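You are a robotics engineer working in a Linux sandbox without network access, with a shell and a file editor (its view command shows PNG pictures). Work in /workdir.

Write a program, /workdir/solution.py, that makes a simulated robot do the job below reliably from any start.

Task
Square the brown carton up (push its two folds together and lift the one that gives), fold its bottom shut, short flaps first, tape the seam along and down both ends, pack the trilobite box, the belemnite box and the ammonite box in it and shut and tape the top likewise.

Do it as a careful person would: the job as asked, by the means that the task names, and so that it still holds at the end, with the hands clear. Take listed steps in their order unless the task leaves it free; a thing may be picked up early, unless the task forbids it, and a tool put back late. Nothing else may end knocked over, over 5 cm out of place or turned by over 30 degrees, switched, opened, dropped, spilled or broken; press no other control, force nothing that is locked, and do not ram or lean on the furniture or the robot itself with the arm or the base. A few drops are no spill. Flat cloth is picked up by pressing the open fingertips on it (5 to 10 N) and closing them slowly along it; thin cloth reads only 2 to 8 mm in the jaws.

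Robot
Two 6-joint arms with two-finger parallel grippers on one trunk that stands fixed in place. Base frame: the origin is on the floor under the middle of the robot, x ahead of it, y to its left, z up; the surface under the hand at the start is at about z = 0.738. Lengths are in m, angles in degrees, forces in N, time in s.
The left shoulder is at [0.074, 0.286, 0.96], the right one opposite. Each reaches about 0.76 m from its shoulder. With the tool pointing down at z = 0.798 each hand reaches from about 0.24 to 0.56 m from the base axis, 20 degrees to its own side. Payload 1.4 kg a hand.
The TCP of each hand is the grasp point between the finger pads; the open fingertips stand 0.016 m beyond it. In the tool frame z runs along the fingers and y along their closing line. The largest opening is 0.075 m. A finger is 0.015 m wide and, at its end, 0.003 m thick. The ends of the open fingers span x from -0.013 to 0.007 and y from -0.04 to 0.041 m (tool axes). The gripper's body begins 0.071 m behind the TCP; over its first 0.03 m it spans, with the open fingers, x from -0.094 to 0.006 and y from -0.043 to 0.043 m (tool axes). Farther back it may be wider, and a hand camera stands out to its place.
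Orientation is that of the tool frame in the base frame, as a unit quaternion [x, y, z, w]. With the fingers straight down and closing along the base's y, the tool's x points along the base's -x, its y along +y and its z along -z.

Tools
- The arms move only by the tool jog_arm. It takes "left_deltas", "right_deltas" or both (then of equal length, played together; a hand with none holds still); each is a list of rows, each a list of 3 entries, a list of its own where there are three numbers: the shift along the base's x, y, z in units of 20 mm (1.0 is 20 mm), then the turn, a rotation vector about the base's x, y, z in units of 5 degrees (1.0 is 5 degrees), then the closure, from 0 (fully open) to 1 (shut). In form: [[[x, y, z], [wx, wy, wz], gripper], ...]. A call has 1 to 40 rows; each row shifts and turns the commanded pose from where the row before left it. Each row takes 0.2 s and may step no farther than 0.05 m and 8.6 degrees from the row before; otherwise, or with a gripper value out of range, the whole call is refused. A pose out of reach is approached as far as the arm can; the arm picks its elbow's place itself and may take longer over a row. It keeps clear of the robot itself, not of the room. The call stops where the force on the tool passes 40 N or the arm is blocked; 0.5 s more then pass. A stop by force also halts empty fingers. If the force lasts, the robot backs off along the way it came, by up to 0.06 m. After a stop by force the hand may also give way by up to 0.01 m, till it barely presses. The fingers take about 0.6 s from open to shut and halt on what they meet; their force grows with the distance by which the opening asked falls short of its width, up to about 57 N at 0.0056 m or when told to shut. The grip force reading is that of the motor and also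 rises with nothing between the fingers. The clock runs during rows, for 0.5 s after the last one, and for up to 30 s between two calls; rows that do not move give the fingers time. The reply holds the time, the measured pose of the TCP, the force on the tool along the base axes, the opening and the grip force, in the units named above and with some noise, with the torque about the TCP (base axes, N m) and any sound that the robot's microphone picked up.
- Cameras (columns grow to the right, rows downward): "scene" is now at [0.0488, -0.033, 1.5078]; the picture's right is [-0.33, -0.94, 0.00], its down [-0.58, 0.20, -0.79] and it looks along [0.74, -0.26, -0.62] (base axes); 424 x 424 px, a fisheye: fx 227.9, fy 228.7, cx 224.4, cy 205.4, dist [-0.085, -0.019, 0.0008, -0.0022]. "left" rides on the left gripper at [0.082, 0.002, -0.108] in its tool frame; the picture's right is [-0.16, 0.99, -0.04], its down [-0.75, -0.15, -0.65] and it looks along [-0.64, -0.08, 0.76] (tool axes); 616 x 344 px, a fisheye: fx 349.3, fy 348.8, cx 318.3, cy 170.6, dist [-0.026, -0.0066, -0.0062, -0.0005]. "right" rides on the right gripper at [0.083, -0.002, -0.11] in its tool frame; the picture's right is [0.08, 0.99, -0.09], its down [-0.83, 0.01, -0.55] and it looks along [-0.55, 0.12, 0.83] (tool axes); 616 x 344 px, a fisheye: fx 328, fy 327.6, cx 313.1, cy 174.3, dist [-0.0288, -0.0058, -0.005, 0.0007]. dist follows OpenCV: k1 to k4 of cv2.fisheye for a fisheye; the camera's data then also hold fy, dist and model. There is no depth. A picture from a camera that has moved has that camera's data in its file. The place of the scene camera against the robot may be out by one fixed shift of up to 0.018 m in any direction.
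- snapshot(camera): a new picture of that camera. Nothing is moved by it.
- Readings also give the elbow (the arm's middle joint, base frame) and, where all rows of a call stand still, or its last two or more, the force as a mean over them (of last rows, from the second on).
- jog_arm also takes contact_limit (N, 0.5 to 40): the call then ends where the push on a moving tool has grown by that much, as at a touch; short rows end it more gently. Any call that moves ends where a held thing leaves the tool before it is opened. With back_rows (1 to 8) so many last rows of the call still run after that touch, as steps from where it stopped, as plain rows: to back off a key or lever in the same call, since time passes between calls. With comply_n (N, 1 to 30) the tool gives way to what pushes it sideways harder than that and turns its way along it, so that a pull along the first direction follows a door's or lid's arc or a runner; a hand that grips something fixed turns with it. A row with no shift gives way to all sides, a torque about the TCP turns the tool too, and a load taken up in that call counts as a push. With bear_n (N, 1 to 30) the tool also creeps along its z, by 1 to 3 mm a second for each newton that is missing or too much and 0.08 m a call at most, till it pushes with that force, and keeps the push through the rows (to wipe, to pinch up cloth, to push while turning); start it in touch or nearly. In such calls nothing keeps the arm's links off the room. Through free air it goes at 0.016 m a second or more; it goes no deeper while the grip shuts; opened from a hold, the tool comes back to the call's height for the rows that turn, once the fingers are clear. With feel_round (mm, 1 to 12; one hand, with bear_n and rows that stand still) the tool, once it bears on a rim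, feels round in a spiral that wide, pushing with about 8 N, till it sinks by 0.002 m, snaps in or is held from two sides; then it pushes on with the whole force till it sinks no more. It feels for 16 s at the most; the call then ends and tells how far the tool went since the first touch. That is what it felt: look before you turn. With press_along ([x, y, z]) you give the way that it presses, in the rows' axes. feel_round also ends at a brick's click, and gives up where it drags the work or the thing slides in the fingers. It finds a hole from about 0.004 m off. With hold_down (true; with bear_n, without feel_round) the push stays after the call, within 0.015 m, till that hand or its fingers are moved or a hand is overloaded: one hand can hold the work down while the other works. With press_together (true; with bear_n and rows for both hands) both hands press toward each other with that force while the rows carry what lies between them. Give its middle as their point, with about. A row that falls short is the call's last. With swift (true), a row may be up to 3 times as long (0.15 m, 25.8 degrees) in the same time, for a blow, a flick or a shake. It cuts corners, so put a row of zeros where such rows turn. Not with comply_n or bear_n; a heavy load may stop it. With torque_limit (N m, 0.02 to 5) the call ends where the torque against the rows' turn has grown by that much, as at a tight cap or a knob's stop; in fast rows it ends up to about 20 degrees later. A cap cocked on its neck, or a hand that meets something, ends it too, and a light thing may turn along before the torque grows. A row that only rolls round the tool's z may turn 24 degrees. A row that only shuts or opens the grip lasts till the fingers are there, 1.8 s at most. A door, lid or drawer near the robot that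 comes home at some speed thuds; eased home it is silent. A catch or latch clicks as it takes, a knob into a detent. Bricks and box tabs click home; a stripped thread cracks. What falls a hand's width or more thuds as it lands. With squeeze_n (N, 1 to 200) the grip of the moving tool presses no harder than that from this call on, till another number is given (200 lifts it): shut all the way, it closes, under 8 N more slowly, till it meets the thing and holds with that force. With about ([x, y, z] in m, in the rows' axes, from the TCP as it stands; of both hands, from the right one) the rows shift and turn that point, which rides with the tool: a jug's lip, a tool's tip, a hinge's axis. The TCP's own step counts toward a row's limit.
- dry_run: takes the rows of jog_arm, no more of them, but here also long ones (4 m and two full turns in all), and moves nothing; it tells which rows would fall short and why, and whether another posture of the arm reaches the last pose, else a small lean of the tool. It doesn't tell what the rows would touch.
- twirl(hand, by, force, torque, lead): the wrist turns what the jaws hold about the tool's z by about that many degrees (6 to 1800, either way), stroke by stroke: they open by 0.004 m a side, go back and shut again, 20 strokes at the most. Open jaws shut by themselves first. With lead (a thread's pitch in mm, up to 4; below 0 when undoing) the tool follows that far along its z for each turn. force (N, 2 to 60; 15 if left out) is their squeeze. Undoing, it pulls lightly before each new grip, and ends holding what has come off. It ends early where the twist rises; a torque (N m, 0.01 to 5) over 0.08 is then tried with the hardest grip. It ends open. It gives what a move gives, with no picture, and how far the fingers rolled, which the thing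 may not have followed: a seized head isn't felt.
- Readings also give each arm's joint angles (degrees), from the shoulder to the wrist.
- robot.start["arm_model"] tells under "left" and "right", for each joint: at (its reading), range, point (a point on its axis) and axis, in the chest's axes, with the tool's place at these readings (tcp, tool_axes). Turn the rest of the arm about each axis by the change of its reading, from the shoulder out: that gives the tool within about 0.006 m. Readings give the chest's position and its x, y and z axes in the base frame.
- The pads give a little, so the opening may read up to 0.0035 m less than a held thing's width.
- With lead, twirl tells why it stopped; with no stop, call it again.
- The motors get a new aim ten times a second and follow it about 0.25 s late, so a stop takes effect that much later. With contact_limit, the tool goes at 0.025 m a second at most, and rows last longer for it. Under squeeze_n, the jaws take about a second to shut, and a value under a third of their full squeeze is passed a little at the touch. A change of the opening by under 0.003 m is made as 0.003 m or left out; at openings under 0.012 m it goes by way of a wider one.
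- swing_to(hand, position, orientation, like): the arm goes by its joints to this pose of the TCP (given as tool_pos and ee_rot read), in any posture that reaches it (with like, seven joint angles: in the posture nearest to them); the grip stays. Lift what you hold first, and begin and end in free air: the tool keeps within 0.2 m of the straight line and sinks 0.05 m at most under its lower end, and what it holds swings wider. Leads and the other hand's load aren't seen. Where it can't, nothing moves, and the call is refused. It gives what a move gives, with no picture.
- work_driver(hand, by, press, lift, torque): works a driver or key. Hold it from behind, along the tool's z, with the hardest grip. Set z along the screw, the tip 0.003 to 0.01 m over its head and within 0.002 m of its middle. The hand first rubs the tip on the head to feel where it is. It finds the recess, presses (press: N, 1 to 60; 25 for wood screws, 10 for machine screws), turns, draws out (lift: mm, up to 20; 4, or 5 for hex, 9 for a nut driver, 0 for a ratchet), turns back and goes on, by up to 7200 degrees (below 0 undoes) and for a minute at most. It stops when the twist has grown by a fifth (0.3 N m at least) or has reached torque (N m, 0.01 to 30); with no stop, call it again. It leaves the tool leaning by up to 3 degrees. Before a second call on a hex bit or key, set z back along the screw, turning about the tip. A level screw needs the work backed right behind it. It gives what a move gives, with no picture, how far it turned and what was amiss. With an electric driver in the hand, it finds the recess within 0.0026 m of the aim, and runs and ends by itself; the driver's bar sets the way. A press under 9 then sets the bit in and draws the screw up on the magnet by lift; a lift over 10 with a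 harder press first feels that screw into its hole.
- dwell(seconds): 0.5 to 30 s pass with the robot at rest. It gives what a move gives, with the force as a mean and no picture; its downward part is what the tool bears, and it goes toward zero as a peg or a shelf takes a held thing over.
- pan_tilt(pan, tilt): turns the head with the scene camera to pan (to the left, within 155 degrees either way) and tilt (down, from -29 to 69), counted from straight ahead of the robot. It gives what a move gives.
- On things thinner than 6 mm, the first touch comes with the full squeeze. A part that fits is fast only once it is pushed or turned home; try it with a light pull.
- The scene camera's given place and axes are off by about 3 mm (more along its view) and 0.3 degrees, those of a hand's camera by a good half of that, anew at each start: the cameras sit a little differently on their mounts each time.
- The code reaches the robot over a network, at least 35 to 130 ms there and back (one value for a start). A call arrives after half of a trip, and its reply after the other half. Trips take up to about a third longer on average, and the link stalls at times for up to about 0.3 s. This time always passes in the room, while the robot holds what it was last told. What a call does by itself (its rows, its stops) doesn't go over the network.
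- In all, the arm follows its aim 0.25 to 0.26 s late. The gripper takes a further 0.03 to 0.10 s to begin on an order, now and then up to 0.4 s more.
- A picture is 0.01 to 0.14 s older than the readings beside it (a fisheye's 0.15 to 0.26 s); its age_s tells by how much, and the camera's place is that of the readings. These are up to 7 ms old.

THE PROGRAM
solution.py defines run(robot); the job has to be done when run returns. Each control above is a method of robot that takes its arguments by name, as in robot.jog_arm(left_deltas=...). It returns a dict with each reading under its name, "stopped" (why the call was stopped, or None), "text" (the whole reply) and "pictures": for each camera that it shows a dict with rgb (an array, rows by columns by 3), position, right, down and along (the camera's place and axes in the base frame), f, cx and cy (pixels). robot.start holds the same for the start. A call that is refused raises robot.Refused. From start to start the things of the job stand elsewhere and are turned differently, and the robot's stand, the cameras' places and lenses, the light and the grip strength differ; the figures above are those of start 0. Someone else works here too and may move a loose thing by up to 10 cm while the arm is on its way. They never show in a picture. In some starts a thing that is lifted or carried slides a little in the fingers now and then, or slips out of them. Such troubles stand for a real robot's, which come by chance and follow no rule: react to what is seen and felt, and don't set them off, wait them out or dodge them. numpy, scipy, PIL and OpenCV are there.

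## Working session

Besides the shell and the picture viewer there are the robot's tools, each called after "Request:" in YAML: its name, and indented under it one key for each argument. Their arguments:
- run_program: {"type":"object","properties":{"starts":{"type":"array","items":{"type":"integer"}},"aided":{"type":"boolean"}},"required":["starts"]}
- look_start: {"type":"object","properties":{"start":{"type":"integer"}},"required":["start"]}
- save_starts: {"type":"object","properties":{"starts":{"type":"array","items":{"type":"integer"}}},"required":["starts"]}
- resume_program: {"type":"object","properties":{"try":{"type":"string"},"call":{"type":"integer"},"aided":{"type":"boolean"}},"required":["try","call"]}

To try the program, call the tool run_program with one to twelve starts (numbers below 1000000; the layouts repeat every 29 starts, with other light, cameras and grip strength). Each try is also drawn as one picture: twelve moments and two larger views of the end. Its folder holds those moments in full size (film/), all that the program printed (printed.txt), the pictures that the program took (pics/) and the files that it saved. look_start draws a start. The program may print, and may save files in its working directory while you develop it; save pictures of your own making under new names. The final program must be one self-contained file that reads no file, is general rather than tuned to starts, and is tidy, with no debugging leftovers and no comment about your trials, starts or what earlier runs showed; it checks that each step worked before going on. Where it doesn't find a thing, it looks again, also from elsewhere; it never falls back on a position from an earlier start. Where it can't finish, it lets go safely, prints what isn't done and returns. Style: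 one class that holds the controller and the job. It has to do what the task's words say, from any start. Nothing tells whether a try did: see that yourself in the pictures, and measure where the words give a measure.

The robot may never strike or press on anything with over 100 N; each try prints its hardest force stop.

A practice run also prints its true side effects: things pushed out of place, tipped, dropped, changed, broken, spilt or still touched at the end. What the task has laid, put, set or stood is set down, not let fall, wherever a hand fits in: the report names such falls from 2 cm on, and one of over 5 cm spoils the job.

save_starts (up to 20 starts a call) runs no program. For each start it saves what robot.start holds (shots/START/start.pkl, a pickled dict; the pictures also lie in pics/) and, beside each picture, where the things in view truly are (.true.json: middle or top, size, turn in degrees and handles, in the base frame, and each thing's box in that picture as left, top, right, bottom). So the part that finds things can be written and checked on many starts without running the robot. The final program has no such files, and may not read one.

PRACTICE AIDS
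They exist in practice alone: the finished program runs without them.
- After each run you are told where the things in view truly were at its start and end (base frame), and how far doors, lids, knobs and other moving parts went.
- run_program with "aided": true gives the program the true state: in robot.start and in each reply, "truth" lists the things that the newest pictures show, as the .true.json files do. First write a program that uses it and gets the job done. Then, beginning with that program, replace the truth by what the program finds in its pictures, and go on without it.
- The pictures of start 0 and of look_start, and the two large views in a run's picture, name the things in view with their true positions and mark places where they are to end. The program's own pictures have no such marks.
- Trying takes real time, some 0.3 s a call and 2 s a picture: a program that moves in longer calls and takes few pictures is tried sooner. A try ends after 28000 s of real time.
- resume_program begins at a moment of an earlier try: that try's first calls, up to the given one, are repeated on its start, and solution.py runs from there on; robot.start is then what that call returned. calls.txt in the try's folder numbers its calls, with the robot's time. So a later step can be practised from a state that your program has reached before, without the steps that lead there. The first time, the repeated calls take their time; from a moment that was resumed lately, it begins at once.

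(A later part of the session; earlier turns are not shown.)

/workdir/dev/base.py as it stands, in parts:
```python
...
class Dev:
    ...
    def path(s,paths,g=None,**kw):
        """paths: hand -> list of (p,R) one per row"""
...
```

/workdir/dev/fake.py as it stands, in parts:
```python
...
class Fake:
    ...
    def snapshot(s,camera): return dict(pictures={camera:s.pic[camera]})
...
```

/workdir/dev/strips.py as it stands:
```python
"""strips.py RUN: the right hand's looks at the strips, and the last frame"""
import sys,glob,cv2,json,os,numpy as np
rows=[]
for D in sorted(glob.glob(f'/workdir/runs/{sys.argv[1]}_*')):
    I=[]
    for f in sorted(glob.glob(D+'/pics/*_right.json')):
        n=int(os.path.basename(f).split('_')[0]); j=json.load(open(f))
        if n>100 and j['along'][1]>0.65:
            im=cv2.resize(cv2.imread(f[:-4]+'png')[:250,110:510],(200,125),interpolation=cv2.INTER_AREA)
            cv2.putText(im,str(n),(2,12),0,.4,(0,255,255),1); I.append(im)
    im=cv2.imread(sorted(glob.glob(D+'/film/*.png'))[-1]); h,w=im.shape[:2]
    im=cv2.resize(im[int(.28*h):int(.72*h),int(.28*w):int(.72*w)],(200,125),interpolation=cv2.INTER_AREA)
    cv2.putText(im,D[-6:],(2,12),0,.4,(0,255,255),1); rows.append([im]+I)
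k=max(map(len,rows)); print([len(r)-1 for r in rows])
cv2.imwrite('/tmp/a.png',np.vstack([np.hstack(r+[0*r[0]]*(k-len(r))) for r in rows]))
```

```bash
cd /workdir && for d in runs/159_*; do echo "$d swings $(grep swing_to $d/calls.txt | awk '{print $1}' | tr '\n' ' ') : $(cat $d/printed.txt | head -3)"; done; python3 dev/strips.py 159
```

```text
runs/159_start500172 swings  : 
runs/159_start500173 swings  : 
runs/159_start500174 swings  : 
runs/159_start500175 swings 599 600 644 645  : 
runs/159_start500176 swings 310  : 
runs/159_start500177 swings  : 
runs/159_start500178 swings 149 150 183 184 624 625  : 
runs/159_start500179 swings 383 399  : 
runs/159_start500180 swings 161 218 504  : 
runs/159_start500181 swings  : 
runs/159_start500182 swings 276 277  : 
runs/159_start500183 swings  : 
[5, 6, 5, 5, 7, 5, 7, 7, 7, 5, 3, 5]
```

View /tmp/a.png

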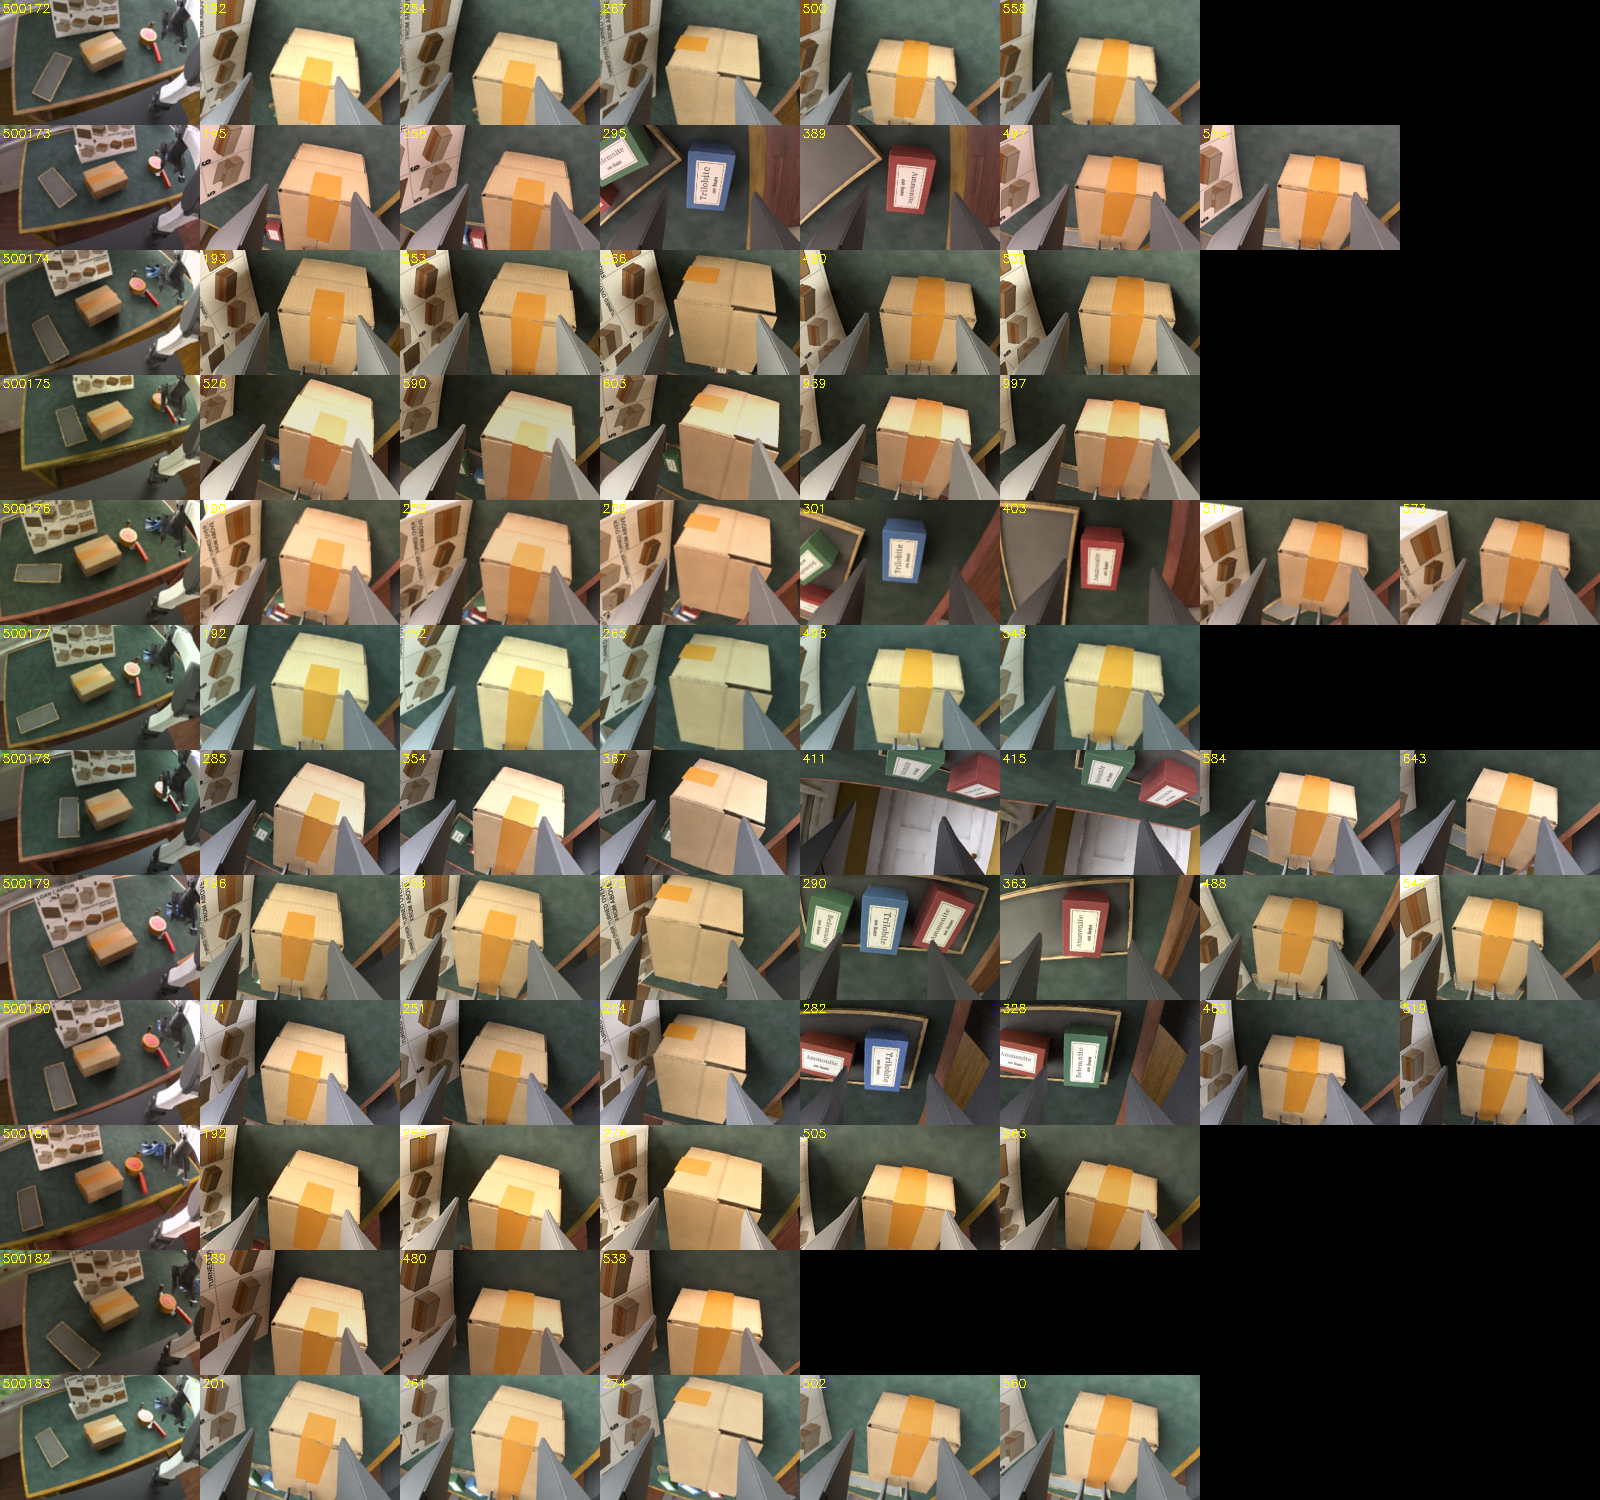

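```bash
cd /workdir
cat > dev/scenes.py <<'E'
"""scenes.py RUNDIR from to [every] [x0 x1 y0 y1] [cols]"""
import sys,glob,cv2,os,numpy as np
D=glob.glob(f'/workdir/runs/{sys.argv[1]}*')[0]; a,b=int(sys.argv[2]),int(sys.argv[3]); ev=int(sys.argv[4]) if len(sys.argv)>4 else 1
x0,x1,y0,y1=map(int,sys.argv[5:9]) if len(sys.argv)>8 else (40,380,70,300)
cols=int(sys.argv[9]) if len(sys.argv)>9 else 6
W=1560//cols;H=int(W*(y1-y0)/(x1-x0))
fs=sorted((int(os.path.basename(f).split('_')[0]),f) for f in glob.glob(D+'/pics/*_scene.png'))
I=[]
for n,f in [x for x in fs if a<=x[0]<=b][::ev]:
    im=cv2.resize(cv2.imread(f)[y0:y1,x0:x1],(W,H),interpolation=cv2.INTER_CUBIC); cv2.putText(im,str(n),(2,14),0,.5,(0,255,255),1); I.append(im)
while len(I)%cols: I.append(I[0]*0)
cv2.imwrite('/tmp/a.png',np.vstack([np.hstack(I[i:i+cols]) for i in range(0,len(I),cols)]))
E
python3 dev/scenes.py 159_start500176 1 600 4 50 290 80 260 7
```

```text
(no output)
```

View /tmp/a.png

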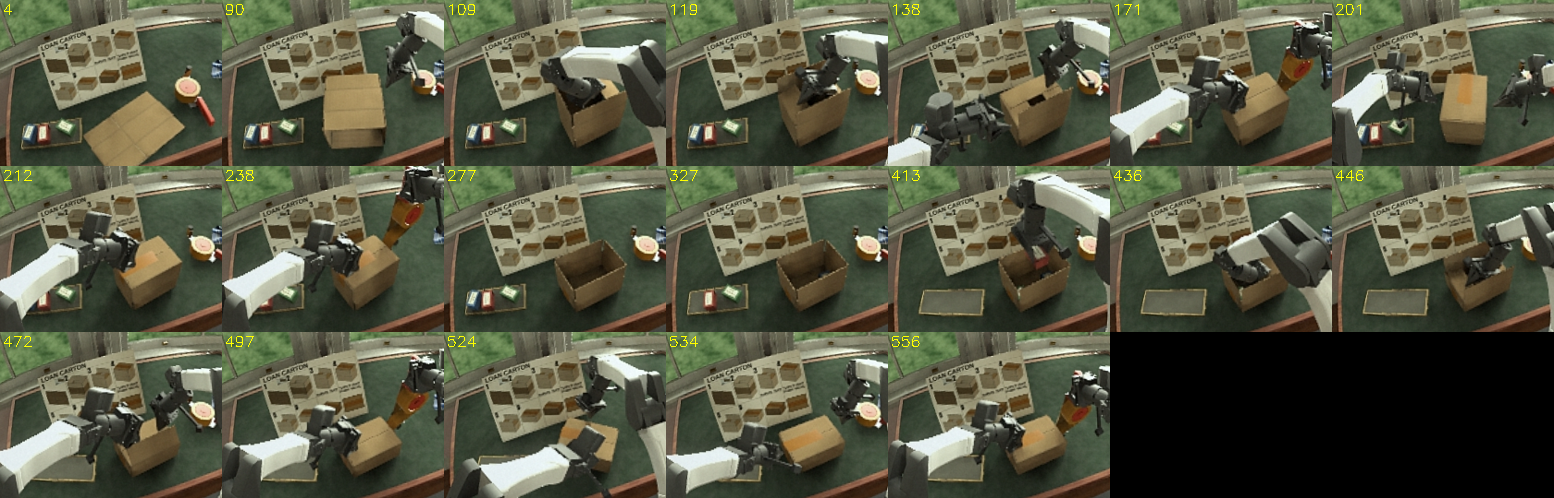

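```bash
cd /workdir && D=runs/159_start500176; python3 - <<'E'
import glob,cv2,os,numpy as np
fs=sorted((int(os.path.basename(f).split('_')[0]),f) for f in glob.glob('/workdir/runs/159_start500176/pics/*.png'))
I=[]
for n,f in fs:
    if 327<=n<=413:
        im=cv2.imread(f); im=cv2.resize(im[130:270,40:290] if 'scene' in f else im,(390,218),interpolation=cv2.INTER_CUBIC); cv2.putText(im,os.path.basename(f),(2,14),0,.5,(0,255,255),1); I.append(im)
while len(I)%4: I.append(I[0]*0)
cv2.imwrite('/tmp/a.png',np.vstack([np.hstack(I[i:i+4]) for i in range(0,len(I),4)]))
E
sed -n 322,412p $D/calls.txt | awk '{printf "%s %s %s; ",$1,$2,substr($4,1,3)}'
```

```text
322 643.1 jog; 323 643.9 jog; 324 645.1 jog; 325 646.0 jog; 326 646.9 jog; 327 648.5 jog; 328 649.9 jog; 329 653.4 jog; 330 653.5 sna; 331 654.6 jog; 332 655.4 jog; 333 656.3 jog; 334 658.9 jog; 335 659.7 jog; 336 660.6 jog; 337 661.8 jog; 338 663.0 jog; 339 663.9 jog; 340 665.2 jog; 341 668.1 jog; 342 668.2 sna; 343 672.2 jog; 344 673.6 dwe; 345 673.7 sna; 346 678.9 jog; 347 679.0 sna; 348 683.3 jog; 349 686.0 jog; 350 687.2 dwe; 351 687.3 sna; 352 691.8 jog; 353 693.0 jog; 354 694.2 dwe; 355 694.3 sna; 356 695.5 jog; 357 696.5 jog; 358 697.7 jog; 359 698.5 jog; 360 699.3 jog; 361 701.1 jog; 362 702.6 jog; 363 707.0 jog; 364 708.6 jog; 365 709.4 jog; 366 710.5 jog; 367 711.9 jog; 368 718.9 jog; 369 723.9 jog; 370 725.3 dwe; 371 725.4 sna; 372 726.5 jog; 373 727.3 jog; 374 728.2 jog; 375 729.5 jog; 376 730.4 jog; 377 731.2 jog; 378 733.0 jog; 379 734.4 jog; 380 738.7 jog; 381 738.8 sna; 382 739.8 jog; 383 740.6 jog; 384 741.4 jog; 385 744.0 jog; 386 745.0 jog; 387 746.2 jog; 388 747.4 jog; 389 748.2 jog; 390 750.1 jog; 391 752.9 jog; 392 753.0 sna; 393 756.8 jog; 394 758.0 dwe; 395 758.1 sna; 396 759.8 jog; 397 763.7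 jog; 398 765.1 jog; 399 765.2 sna; 400 766.6 jog; 401 769.8 jog; 402 769.9 sna; 403 771.7 jog; 404 771.8 sna; 405 774.2 jog; 406 774.3 sna; 407 775.5 jog; 408 782.2 jog; 409 782.3 sna; 410 783.7 jog; 411 786.9 jog; 412 787.0 sna; 
```

View /tmp/a.png

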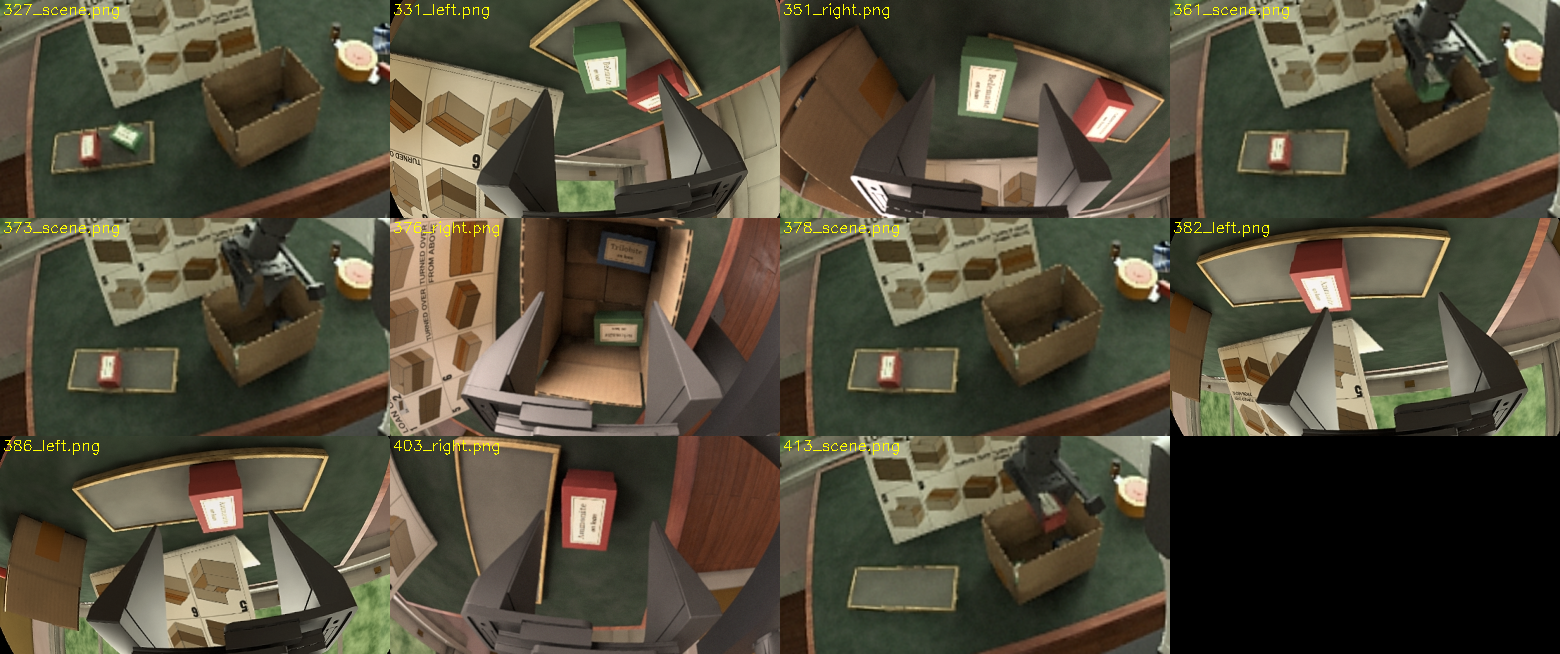

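```bash
cd /workdir && D=runs/159_start500176; sed -n 294,322p $D/calls.txt | awk '{printf "%s %s %s; ",$1,$2,substr($4,1,3)}'; echo; cat $D/pics/331_left.json; echo; grep -n "^BOWS\|^HOLDS\|^STRAIGHT\|^BOARD\|^JOINT_\|^NUDGES\|^TIP\|^FRICTION" -A1 src/*.py | cut -c1-220; grep -n "def box_pose" -A8 src/*.py; grep -n "def joint_margin" -A6 src/a_head.py; grep -n "def inverse" -A28 src/a_head.py; cat dev/st.py | head -40
```

```text
294 593.5 dwe; 295 593.6 sna; 296 598.7 jog; 297 598.9 sna; 298 603.8 jog; 299 607.4 jog; 300 608.6 dwe; 301 608.7 sna; 302 609.9 jog; 303 610.7 jog; 304 612.0 jog; 305 612.8 jog; 306 613.6 jog; 307 615.2 jog; 308 617.2 jog; 309 620.5 jog; 310 621.3 swi; 311 622.3 jog; 312 623.6 jog; 313 625.2 jog; 314 626.0 jog; 315 627.0 jog; 316 628.5 jog; 317 634.4 jog; 318 639.8 jog; 319 641.0 dwe; 320 641.1 sna; 321 642.3 jog; 322 643.1 jog; 
{"position": [0.3693, -0.014, 0.9008], "right": [-0.5855, 0.8107, 0.0063], "down": [0.3435, 0.241, 0.9077], "along": [0.7343, 0.5336, -0.4197], "f": 340.7, "cx": 316.0, "cy": 170.1, "fy": 340.3, "dist": [-0.0719, -0.0052, -0.0024, -0.0005], "model": "fisheye", "age_s": 0.201}
src/a_head.py:22:JOINT_LOW = np.array([-120, -40, 28, -85, 8, -116.0])
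src/a_head.py:23:JOINT_HIGH = np.array([120, 112, 170, 85, 172, 116.0])
src/a_head.py-24-COMPLIANCE = np.array([0.72, 0.72, 0.72, 5.7, 5.7, 5.7])
--
src/a_head.py:26:FRICTION = np.array([0.45, 1.1, 0.75, 0.75, 0.8, 0.6])
src/a_head.py:27:TIP = np.array([-0.003, 0.0, 0.016])
src/a_head.py-28-TCP = np.zeros(3)
--
src/a_head.py:148:BOWS = [(-1, 0, 0), (-1, 0.03, 0), (-1, 0.06, 0), (-0.03, 0.03, 0), (-1, 0.1, 0), (-1, 0.06, 0.05), (0, 0.06, 0), (-1, 0.15, 0),
src/a_head.py-149-        (0.04, 0.04, 0), (-1, 0.15, 0.06), (0.04, 0.06, 0.06), (-1, 0.22, 0), (0.1, 0.04, 0), (-1, 0.22, 0.1), (0.16, 0.04, 0.04)]
--
src/a_head.py:152:NUDGES = np.array([turn_by(spin) for spin in grid(*[(-1.5, 0, 1.5)] * 3)])
src/a_head.py-153-STANCES = np.array([rot("z", way) @ rot("y", lean) @ rot("z", roll - way) @ DOWN for lean in range(0, 91, 8)
--
src/b_shapes.py:25:BOARD = [(0.007 * Z, np.eye(3), np.array([0.062, 0.14, 0.007]))]
src/b_shapes.py-26-TABLE = [(np.array([0.65, -0.2, -0.05]), np.eye(3), np.array([0.5, 1, 0.05]))]
--
src/d_ways.py:32:HOLDS = grid([0], [0], [0], (0, 180), (-24, -12, 0, 12, 24), (-53, -41, -29, -17, -5, 7, 19, 31, 43), (-0.016, 0))
src/d_ways.py:33:STRAIGHT = (HOLDS[:, 4] == 0) & (HOLDS[:, 5] == -5) & (HOLDS[:, 6] < 0)
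src/d_ways.py-34-# The boxes go into the carton in a row: how far along it, and with which tilt.
src/d_ways.py:38:def box_pose(hold, above=0.0):
src/d_ways.py-39-    turn = rot("z", hold[..., 3]) @ rot("x", hold[..., 4])
src/d_ways.py-40-    return hold[..., :3] + turn[..., 0] * hold[..., 6:] - 0.015 * turn[..., 2] + above * Z, turn @ rot("y", hold[..., 5]) @ DOWN
src/d_ways.py-41-
src/d_ways.py-42-
src/d_ways.py-43-def squeeze_axes(side, twist, pitch, lean, roll=0):
src/d_ways.py-44-    return rot("z", twist) @ rot("y", pitch) @ rot("x", side * lean) @ rot("z", roll) @ DOWN
src/d_ways.py-45-
src/d_ways.py-46-
106:def joint_margin(q):
107-    return np.minimum(q - JOINT_LOW, JOINT_HIGH - q).min(-1)
108-
109-
110-# Balls (x, y, z, radius in mm, tool axes) that fill a finger and the rest of a hand.
111-FINGER_BALLS = np.array([[-9, 1, 12, 3], [3, 1, 12, 3], [-22, 3, -5, 6], [1, 3, -5, 6], [-38, 7, -25, 10],
112-                         [-20, 7, -25, 10], [-2, 7, -25, 10], [-52, 11, -43, 13], [-28, 11, -43, 13],
76:def inverse(hand, p, axes):
77-    """Joint angles for tool poses."""
78-    side, fore = SIDE[hand], np.linalg.norm(FOREARM)
79-    w = p - axes @ HAND - shoulder(hand)
80-    yaw = np.degrees(np.arctan2(w[..., 1], w[..., 0]))
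81-    m = rot("z", -yaw) @ axes @ rot("y", -90)
82-    pitch = np.arctan2(-m[..., 2, 0], m[..., 0, 0])
83-    r = np.hypot(w[..., 0], w[..., 1]) - 0.02 - WRIST * np.cos(pitch)
84-    z = w[..., 2] + WRIST * np.sin(pitch)
85-    cosine = (r * r + z * z - UPPER_ARM ** 2 - fore ** 2) / (2 * UPPER_ARM * fore)
86-    bend = np.arccos(np.clip(cosine, -1, 1)) - np.maximum(cosine - 1, 0)
87-    lift = np.degrees(np.arctan2(r, z) - np.arctan2(fore * np.sin(bend), UPPER_ARM + fore * np.cos(bend)))
88-    elbow = np.degrees(bend + np.arctan2(FOREARM[2], FOREARM[0]))
89-    return np.stack([side * yaw, lift, elbow, np.degrees(pitch) - lift - elbow + 90,
90-                     90 - side * np.degrees(np.arcsin(np.clip(m[..., 1, 0], -1, 1))),
91-                     side * np.degrees(np.arctan2(-m[..., 1, 2], m[..., 1, 1]))], -1)
92-
93-
94-def forward(hand, q):
95-    """Tool position and axes, with a point on each joint and its axis."""
96-    side = SIDE[hand]
97-    plane = rot("z", side * q[0])
98-    wrist = plane @ rot("y", q[1] + q[2] + q[3] - 90)
99-    axes = wrist @ rot("z", -side * (q[4] - 90)) @ rot("x", side * q[5]) @ rot("y", 90)
100-    points = np.cumsum([shoulder(hand), 0.02 * plane[:, 0], plane @ rot("y", q[1]) @ Z * UPPER_ARM,
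101-                        plane @ rot("y", q[1] + q[2] - 90) @ FOREARM, WRIST * wrist[:, 0], TCP], 0)
102-    hinges = np.array([side * Z, plane[:, 1], plane[:, 1], plane[:, 1], -side * wrist[:, 2], side * axes[:, 2]])
103-    return points[-1] + axes @ HAND, axes, points, hinges
104-
import sys,glob,pickle,os; sys.path[:0]=['/workdir','/workdir/dev']
from solution import *
import solution as S
def tile(ims,cols):
    h=max(i.shape[0] for i in ims); w=max(i.shape[1] for i in ims)
    W=np.zeros((-(-len(ims)//cols)*h,cols*w,3),np.uint8)
    for k,i in enumerate(ims): W[k//cols*h:k//cols*h+i.shape[0],k%cols*w:k%cols*w+i.shape[1]]=np.clip(i,0,255)
    return W
def show(ims,cols): cv2.imwrite('/tmp/a.png',tile(ims,cols)[...,::-1])
def full(D): return D if '/' in D else sorted(glob.glob(f'/workdir/runs/{D}*' if len(D)==3 else f'/workdir/runs/*{D}'))[-1]
def nums(D): return sorted(int(os.path.basename(f)[:-4]) for f in glob.glob(full(D)+'/st/*.pkl'))
def state(D,n): return pickle.load(open(f'{full(D)}/st/{n}.pkl','rb'))
def load(D,n):
    st=state(D,n)
    class R: start=st['shot'][2]
    d=Packer(R); d.__dict__.update(st); d.form=Form(*d.form); return d
def view(d,st): d.reading=st['shot'][2]; return d.prepare(*st['shot'][:2])
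```

```bash
cd /workdir && cat > solution.py <<'E'
def run(robot):
    keys=["left_tool_pos","left_ee_rot","left_ft_force","left_grip_width","left_joint angles","stopped"]
    print({k:robot.start.get(k) for k in keys})
    robot.snapshot(camera="left"); r=robot.snapshot(camera="scene")
    print([t for t in r["truth"] if "board" in str(t) or "belem" in str(t)])
E
```

```text
(no output)
```

Request:
resume_program:
  try: "159_start500176"
  call: 308
  aided: true

```text
start 500176: the program ran to its end; ended at 618 s after 2 calls; force stops 0; side effects: loan belemnite is still touched; picture: runs/160_start500176/film.png
truly, at the start (base frame, m): brown carton middle [0.389, -0.067, 0.736], turned -70.0 degrees; trilobite box middle [0.534, 0.29, 0.761], turned -26.0 degrees; brown carton inside top [0.352, -0.081, 0.808], turned -70.0 degrees; belemnite box middle [0.507, 0.12, 0.761], turned 46.0 degrees; ammonite box middle [0.51, 0.222, 0.761], turned -8.0 degrees; brown carton left bottom flap middle [0.306, -0.065, 0.743], turned to 0.0 degrees (shut 90.0, open 0.0); brown carton front bottom flap middle [0.312, -0.095, 0.736], turned to 0.0 degrees (shut 90.0, open 0.0); brown carton left wall middle [0.379, -0.039, 0.743], turned to 2.0 degrees (shut 90.0, open 0.0); brown carton back bottom flap middle [0.36, -0.226, 0.745], turned to 0.0 degrees (shut 90.0, open 0.0); brown carton back wall middle [0.437, -0.199, 0.745], turned to 178.0 degrees (shut 90.0, open 0.0); brown carton left top flap middle [0.451, -0.012, 0.743], turned to 0.0 degrees (shut 90.0, open 0.0); brown carton front top flap middle [0.465, -0.039, 0.736], turned to 0.0 degrees (shut 90.0, open 0.0); brown carton back top flap middle [0.513, -0.171, 0.745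], turned to 0.0 degrees (shut 90.0, open 0.0); red tape gun middle [0.478, -0.421, 0.763], turned -2.0 degrees; loan board middle [0.517, 0.202, 0.74], turned -11.0 degrees; carton leaflet middle [0.731, -0.059, 0.867], turned -87.0 degrees
truly, at the end (base frame, m): brown carton middle [0.376, -0.209, 0.782], turned 99.0 degrees; trilobite box middle [0.432, -0.257, 0.761], turned -174.0 degrees; belemnite box middle [0.498, 0.114, 0.783], turned 46.0 degrees; ammonite box middle [0.51, 0.222, 0.761], turned -8.0 degrees; loan board middle [0.517, 0.202, 0.74], turned -11.0 degrees; brown carton right top flap middle [0.429, -0.095, 0.859], turned to -0.0 degrees (shut 90.0, open 0.0); brown carton right wall middle [0.43, -0.095, 0.782], turned to 88.3 degrees (shut 90.0, open 0.0); brown carton right bottom flap middle [0.436, -0.13, 0.74], turned to 89.9 degrees (shut 90.0, open 0.0); brown carton left top flap middle [0.463, -0.296, 0.859], turned to 0.0 degrees (shut 90.0, open 0.0); carton leaflet middle [0.731, -0.059, 0.867], turned -87.0 degrees; brown carton back wall middle [0.517, -0.182, 0.782], turned to 91.7 degrees (shut 90.0, open 0.0); brown carton back top flap middle [0.517, -0.182, 0.863], turned to 0.6 degrees (shut 90.0, open 0.0); brown carton front top flap middle [0.376, -0.209, 0.863], turned to 0.7 degrees (shut 90.0, open 0.0); brown carton back bottom flap middle [0.482, -0.187, 0.736], turned to 90.3 degrees (shut 90.0, open 0.0); brown carton front bottom flap middle [0.411, -0.203, 0.736], turned to 90.2 degrees (shut 90.0, open 0.0); brown carton left wall middle [0.463, -0.296, 0.782], turned to 88.3 degrees (shut 90.0, open 0.0)
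truly, parts that move: brown carton left bottom flap turns from 90 (shut) to 0 (open) degrees: 0 at the start, 0 to 110.9 on the way, 89.9 at the end; brown carton front bottom flap turns from 90 (shut) to 0 (open) degrees: 0 at the start, 0 to 90.4 on the way, 90.2 at the end; brown carton left wall turns from 90 (shut) to 0 (open) degrees: 2 at the start, 2 to 135 on the way, 88.3 at the end; brown carton back bottom flap turns from 90 (shut) to 0 (open) degrees: 0 at the start, -3.1 to 90.4 on the way, 90.3 at the end; brown carton back wall turns from 90 (shut) to 0 (open) degrees: 178 at the start, 45 to 178 on the way, 91.7 at the end; brown carton left top flap turns from 90 (shut) to 0 (open) degrees: 0 at the start, 0 to 0 on the way, 0 at the end; brown carton front top flap turns from 90 (shut) to 0 (open) degrees: 0 at the start, -3 to 2.5 on the way, 0.7 at the end; brown carton back top flap turns from 90 (shut) to 0 (open) degrees: 0 at the start, -7.6 to 5 on the way, 0.6 at the end
{'left_tool_pos': [0.488, 0.095, 0.826], 'left_ee_rot': [-0.367, 0.897, 0.073, 0.236], 'left_ft_force': [-0.1, 0.7, -3.3], 'left_grip_width': 0.0451, 'left_joint angles': [30.1, 43.9, 0.0, 79.4, 45.8, 116.7, 72.0], 'stopped': None}
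[{'name': 'belemnite box', 'centre': [0.498, 0.114, 0.783], 'size': [0.075, 0.047, 0.038], 'yaw': 46.0, 'tilt': 41, 'foot_top_z': [0.744, 0.822]}, {'name': 'loan board', 'centre': [0.517, 0.202, 0.74], 'size': [0.113, 0.284, 0.011], 'yaw': -11.0, 'tilt': 0, 'foot_top_z': [0.734, 0.746]}]
```

```bash
cd /workdir && cp /tmp/final_157.py solution.py; D=$(ls -d runs/160*); python3 - <<'E'
import glob,cv2,numpy as np
D=glob.glob('/workdir/runs/160*')[0]
l=cv2.imread(sorted(glob.glob(D+'/pics/*_left.png'))[-1]); s=cv2.imread(sorted(glob.glob(D+'/pics/*_scene.png'))[-1])
s=cv2.resize(s[130:302,40:290],(500,344),interpolation=cv2.INTER_CUBIC)
cv2.imwrite('/tmp/a.png',np.hstack([l,s]))
E
```

```text
(no output)
```

View /tmp/a.png

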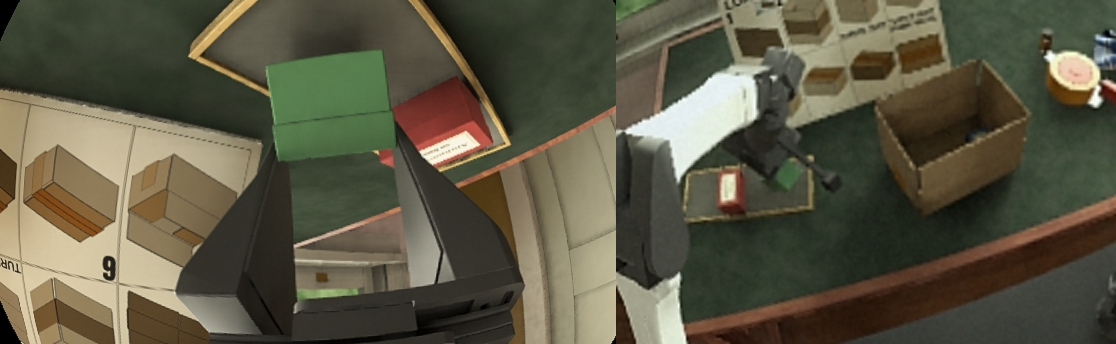

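```bash
cd /workdir && python3 dev/scenes.py 159_start500175 1 520 3 110 390 70 290 8; ls runs/159_start500175/pics/*_scene.png | wc -l
```

```text
130
```

View /tmp/a.png

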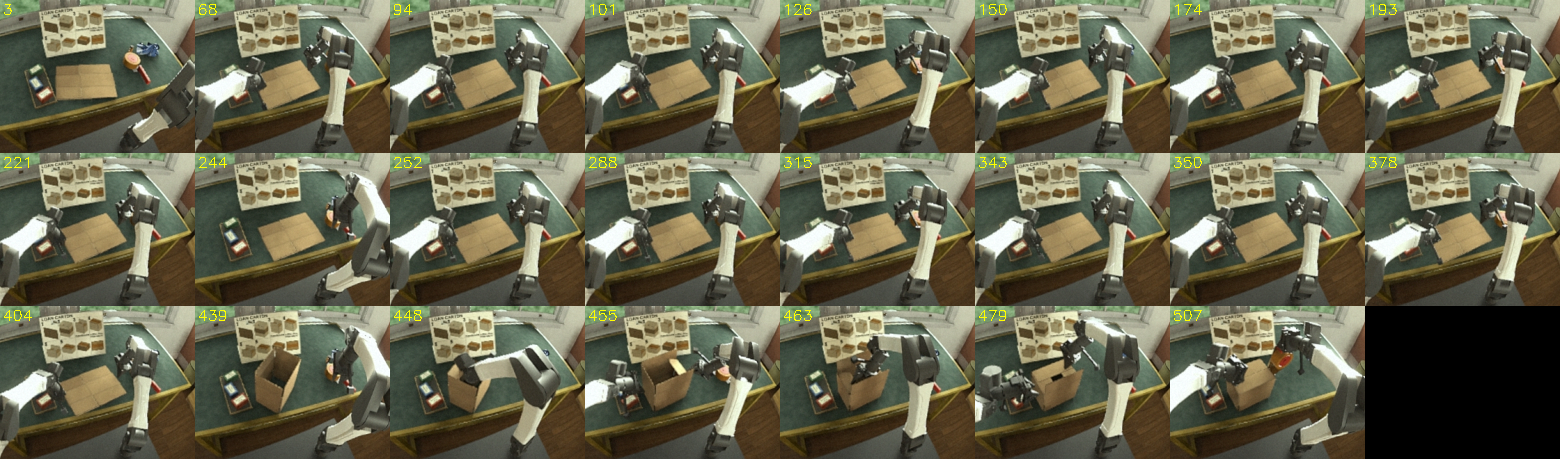

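```bash
cd /workdir
grep -n "def " src/o_carton.py; awk '/def flat_place/,/def plan_stand/' src/o_carton.py | head -150
```

```text
4:    def grasp(self):
7:    def outline(self):
11:    def contact(self, hand, place, half, gap=0.0):
16:    def hug(self, half, *stops, trims=None, step=0.02, turn=6.0):
25:    def flank(self, half, place, axes, gap=0.04):
33:    def feel_table(self):
45:    def course(self, goal):
56:    def plan_shove(self, goal):
87:    def is_crowded(self, half, place, axes):
92:    def stroke(self, hand, p, axes, way, force):
100:    def draw_in(self):
118:    def plan_lead(self, goal):
133:    def lead(self, goal):
152:    def shove(self, goal, within=0.02):
180:    def choose_spot(self, thing=TCP, distance=0.0):
189:    def flat_place(self, *skip):
201:    def square_up(self):
216:    def prise(self, height):
251:    def span(self):
254:    def unfold(self, axes, trims, *stages):
263:    def overbend(self):
267:        def stop(angle, along, onward=0.0):
285:    def plan_stand(self, place):
309:    def lying_place(self, turn):
316:    def stand_up(self):
347:    def upend(self):
351:    def tip(self, arc):
374:    def set_upright(self):
    def flat_place(self, *skip):
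        """The place near its spot where the flat carton has room, and the left hand gets at its left fold."""
        places = self.places(0.01, range(-25, 11, 5), self.spot, 0.2)
        things, felt = self.room(places, np.vstack([self.outline(), grid([-0.03, 0.03], [-0.22, 0.2], [0.008])]), "carton", *skip)
        cost = (np.linalg.norm(places[:, :2] - at(self.spot, 0.01, -0.04, 0)[:2], axis=1) + np.abs(places[:, 3] + 15) / 400
                + 5 * lack(things, 0.025) + 4 * lack(felt, -0.03))
        places, cost = places[np.argsort(cost)[:900]], np.sort(cost)[:900]
        tips = at_all(places, np.array([[0, 0.14, 0.014], [0, 0.18, 0.006]]))
        ease = np.max([self.ease("left", tips, squeeze_axes(-1, places[:, 3:], pitch, lean), carton=[]).min(1)
                       for pitch in (-12, 0, 12) for lean in (28, 37)], 0)
        return least(places, cost + lack(ease, 0.3))

    def square_up(self):
        """Push the flat carton's folds together, lift the right one and bend it past square, so that it stays square."""
        goal = None
        for height in (0.0092, 0.0085, 0.01, 0.0075, 0.011, 0.006, 0.0125):
            if self.form.posture != "flat":
                self.set_carton(np.r_[at(self.carton, 0, -SHORT / 2, 0), self.carton[3]], posture="flat")
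                self.track()
            goal = self.flat_place() if goal is None else goal
            self.shove(goal, 0.018)
            if self.prise(height):
                self.overbend()
                if abs(self.form.skew) < 45:
                    return
        raise Trouble("the carton doesn't open")

    def prise(self, height):
        """Open the flat carton half way, with a fingertip at this height on its right fold; False if it stays flat."""
        place, half = self.carton, (LONG + SHORT) / 2
        axes = {hand: self.stance(hand, at(place, grid([0], -side * (half + np.array([0.002, 0.011])), [0.006])),
                                  squeeze_axes(side, place[3], 0, 31 - 4 * side), touch=("table", "carton", "board"))[0]
                for hand, side in SIDE.items()}
        if apart(self.flank(half, place, axes, 0.011)) > 0.006:
            return False
        self.feel_table()
        trims = {"left": -0.006, "right": height - 0.0005}
        for _ in range(4):
            self.hug(half, (place, axes, 0.009, 0), trims=trims, step=0.004)
            self.settle("right", within=0.001, tries=2)
            self.hug(half, (place, axes, 0, 3), trims=trims, step=0.004)
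            left, right = (self.pose(hand, TIP)[0][2] - self.table for hand in SIDE)
            shut = self.span()
            held = abs(shut - 2 * half) < 0.01 and left < 0.008 and right < height + 0.0035
            self.note(shut, left, right)
            if not held or abs(right - height) < 0.0016:
                break
            trims["right"] -= 0.6 * np.clip(right - height, -0.005, 0.005)
        if held:
            trims = {"left": -0.004, "right": trims["right"] - 0.008}
            self.set_carton(np.r_[at(place, 0, SHORT / 2, 0), place[3]], posture="lying", skew=-88)
            self.unfold(axes, trims, (6, 12), (10, 14), (12, 21), (15, 19), (20, 13), (27, 10), (35, 8), (42, 7), (50, 6))
            self.note(shut - self.span())
            if 0.018 < shut - self.span() < 0.05:
                self.unfold(axes, trims, *[(angle, 4) for angle in range(55, 96, 5)])
                return True
            self.unfold(axes, trims, (20, 4), (2, 3))
        self.hug(half, (place + [0, 0, 0.012, 0], axes, 0.01, 0), (place + [0, 0, 0.03, 0], axes, 0.01, 0))
        self.set_carton(place, posture="flat")
        self.track()
        return False

    def span(self):
        return np.linalg.norm(self.pose("left", TIP)[0] - self.pose("right", TIP)[0])

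    def unfold(self, axes, trims, *stages):
        """Follow the right fold through these angles, while pushing the folds together with these forces."""
        stops = {hand: [] for hand in SIDE}
        for angle, force in stages:
            left, _, right, _ = at(self.carton, folds(angle))
            stops["left"].append((left + trims["left"] * Z, axes["left"], force * (unit(right - left) * [1, 1, 0] - 0.08 * Z)))
            stops["right"].append((right + trims["right"] * Z, axes["right"], force * unit(left - right)))
        self.sweep(stops)

    def overbend(self):
        """With the right hand alone, bend the opened carton on as far as it goes, and let it spring back."""
        place, (_, axes), hand = self.carton, frame(self.carton), self.aim["right"][1]

        def stop(angle, along, onward=0.0):
            wall = axes @ rot("x", -angle)
            return (at(place, folds(angle)[2]), axes @ rot("x", -0.6 * np.clip(angle - 95, 0, 35)) @ axes.T @ hand,
                    wall @ [0, along, onward])

        self.move("right", stop(95, 4, 1))
        p, own = self.aimed("left", TIP)
        self.move("left", (p + axes @ [0, 0.012, 0.006], own), (p + axes @ [0, 0.025, 0.07], own))
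        self.set_carton(place, skew=0)
        self.rest("left")
        self.move("right", *[stop(angle, 4, 0.6) for angle in range(100, 131, 5)],
                  *[stop(angle, 2.4, 1.4) for angle in (135, 140, 143, 146, 146)])
        self.move("right", stop(146, 3.5, 2.5))
        self.call("dwell", seconds=15)
        self.move("right", *[stop(angle, 1.5, 0.6) for angle in range(140, 85, -6)])
        self.nudge("right", 0.06 * Z, step=0.01)
        self.track()

    def plan_stand(self, place):
```

```bash
cd /workdir && sed -n 1,44p src/o_carton.py; python3 - <<'E'
c=[l.split() for l in open('/workdir/runs/159_start500175/calls.txt')]
t=0;o=''
for n,tt,_,k in c[:400]:
    tt=float(tt)
    if int(n)>60: o+= f'S{n}\n' if k=='snapshot' else f'{tt-t:.1f}{"" if k=="jog_arm" else k[0]} '
    t=tt
print(o.replace('\n',' | '))
E
python3 dev/scenes.py 159_start500175 94 126 1 130 330 130 260 3
```

```text
    # ------------------------------------------------------------------ the carton between two fingertips

    def grasp(self):
        return HUGS[self.form.rim if self.form.posture == "standing" else self.form.posture]

    def outline(self):
        x, y, _ = np.abs([centre + (CORNERS * half) @ axes.T for centre, axes, half in carton_shape(self.form)]).max((0, 1))
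        return np.vstack([border(x, y, 0.008, 7), CORNERS[1::2] * [x, y, 0.008]])

    def contact(self, hand, place, half, gap=0.0):
        """Where a fingertip is at this gap from the card, of which a wide one leads upward, and the way it presses."""
        way = -Z if self.form.posture == "flat" and half < 0.15 else SIDE[hand] * frame(place)[1][:, 1]
        return at(place, -SIDE[hand] * half * Y) - min(gap, 0.027) * way + lack(0.027, gap) * Z, way

    def hug(self, half, *stops, trims=None, step=0.02, turn=6.0):
        """Lead both fingertips through stops: the place between them, the hands' axes, their gap to the card, their force."""
        paths = {hand: [] for hand in SIDE}
        for place, axes, gap, force in stops:
            for hand, path in paths.items():
                p, way = self.contact(hand, place, half, gap)
                path.append((p + (trims[hand] * Z if trims else 0), axes[hand], force * way))
        return self.sweep(paths, step=step, turn=turn)

    def flank(self, half, place, axes, gap=0.04):
        """Bring the shut fingertips near the card and look; return by how much the carton's place differs."""
        before, self.closure = self.carton, {hand: 1.0 for hand in SIDE}
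        contacts = {hand: self.contact(hand, place, half, gap) for hand in SIDE}
        self.travel({hand: (p + 0.025 * (1 + way[2]) * Z, axes[hand]) for hand, (p, way) in contacts.items()})
        self.track()
        return self.carton - before

    def feel_table(self):
        """Touch the felt with both fingertips, to learn their heights."""
        stops = {}
        for hand in SIDE:
            p, axes = self.aimed(hand, TIP)
            low = np.r_[p[:2], self.table + np.abs(axes[2, :2]) @ [0.006, 0.003]]
            stops[hand] = [(low + 0.006 * Z, axes), (low - 0.002 * Z, axes, -3 * Z)]
        self.sweep(stops, step=0.006)
        for hand in SIDE:
            self.shift[hand] = self.shift[hand] - np.clip(self.miss(hand)[2] - 0.001, -0.008, 0.008) * Z
        self.sweep({hand: own[:1] for hand, own in stops.items()})

1.0 1.4 0.8 0.9 1.2 1.3 0.8 0.8 1.3 1.3 0.8 0.8 1.3 4.1 1.8 1.3 S77 | 2.2 S79 | 2.2 2.4 S82 | 2.3 S84 | 1.8 1.1 1.4 0.8 0.9 1.3 1.3 0.9 0.8 1.2 1.3 0.8 0.9 1.2 4.1 1.6 1.2 S102 | 2.0 S104 | 2.2 2.6 S107 | 2.3 S109 | 1.7 1.0 1.5 0.8 0.8 1.2 1.3 0.8 0.8 1.2 1.2 0.9 0.9 1.2 4.0 1.6 1.2 S127 | 1.7 S129 | 2.1 2.5 S132 | 1.6 S134 | 1.9 1.0 1.4 0.8 0.9 1.3 1.4 0.8 0.8 1.4 1.2 0.8 0.9 1.2 4.1 1.7 1.2 S152 | 1.2 S154 | 2.0 1.1 1.4 0.9 0.8 1.2 1.2 0.8 0.9 1.1 4.1 1.6 1.3 S168 | 2.3 S170 | 2.1 2.4 S173 | 2.3 S175 | 1.9 1.0 1.4 0.8 0.8 1.3 1.4 0.8 0.8 1.3 1.2 0.9 0.8 1.2 1.3 0.8 0.9 1.3 4.1 1.6 1.2 S197 | 1.2 S199 | 1.8 1.0 1.4 0.8 0.8 1.2 1.3 0.8 0.8 1.4 1.3 S211 | 1.0 1.0 1.1 4.8 0.9 1.0 1.0 3.0 S220 | 2.5 5.4 S223 | 2.2 2.6 S226 | 2.5 S228 | 1.8 1.0 1.4 0.9 0.8 1.3 1.2 0.8 0.8 1.3 4.0 1.6 1.2 S242 | 1.4 S244 | 1.9 1.2 1.4 0.8 0.9 1.2 1.2 0.8 0.8 1.3 1.5 0.8 0.8 1.2 4.0 1.8 1.2 S262 | 1.5 S264 | 1.7 1.0 1.5 0.8 0.8 1.2 1.4 0.8 0.8 1.2 1.2 0.8 0.9 1.2 1.5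 0.8 0.8 1.2 4.0 1.7 1.2 S286 | 2.2 S288 | 2.1 2.7 S291 | 2.4 S293 | 1.8 1.0 1.4 0.8 0.9 1.2 1.4 0.8 0.8 1.2 1.3 0.8 0.8 1.2 1.4 0.8 0.8 1.3 4.0 1.6 1.2 S315 | 2.2 S317 | 2.2 2.6 S320 | 2.4 S322 | 1.8 1.3 1.4 0.8 1.1 1.2 1.3 0.8 0.9 1.2 1.3 0.9 0.9 1.3 1.3 0.8 0.8 1.2 4.2 1.6 1.4 S344 | 2.0 S346 | 2.1 2.6 S349 | 2.3 S351 | 1.7 1.0 1.4 1.0 0.8 1.2 1.2 0.8 0.8 1.2 1.3 0.8 1.2 1.2 0.8 0.8 1.2 4.3 1.6 1.2 S372 | 1.2 S374 | 1.8 1.0 1.4 1.0 1.0 1.5 1.2 0.8 0.8 1.2 1.3 1.2 4.1 2.4 1.2 1.7 4.9 3.0 0.8 15.6d 2.6 1.8 S397 | 2.6 5.0 S400 | 
```

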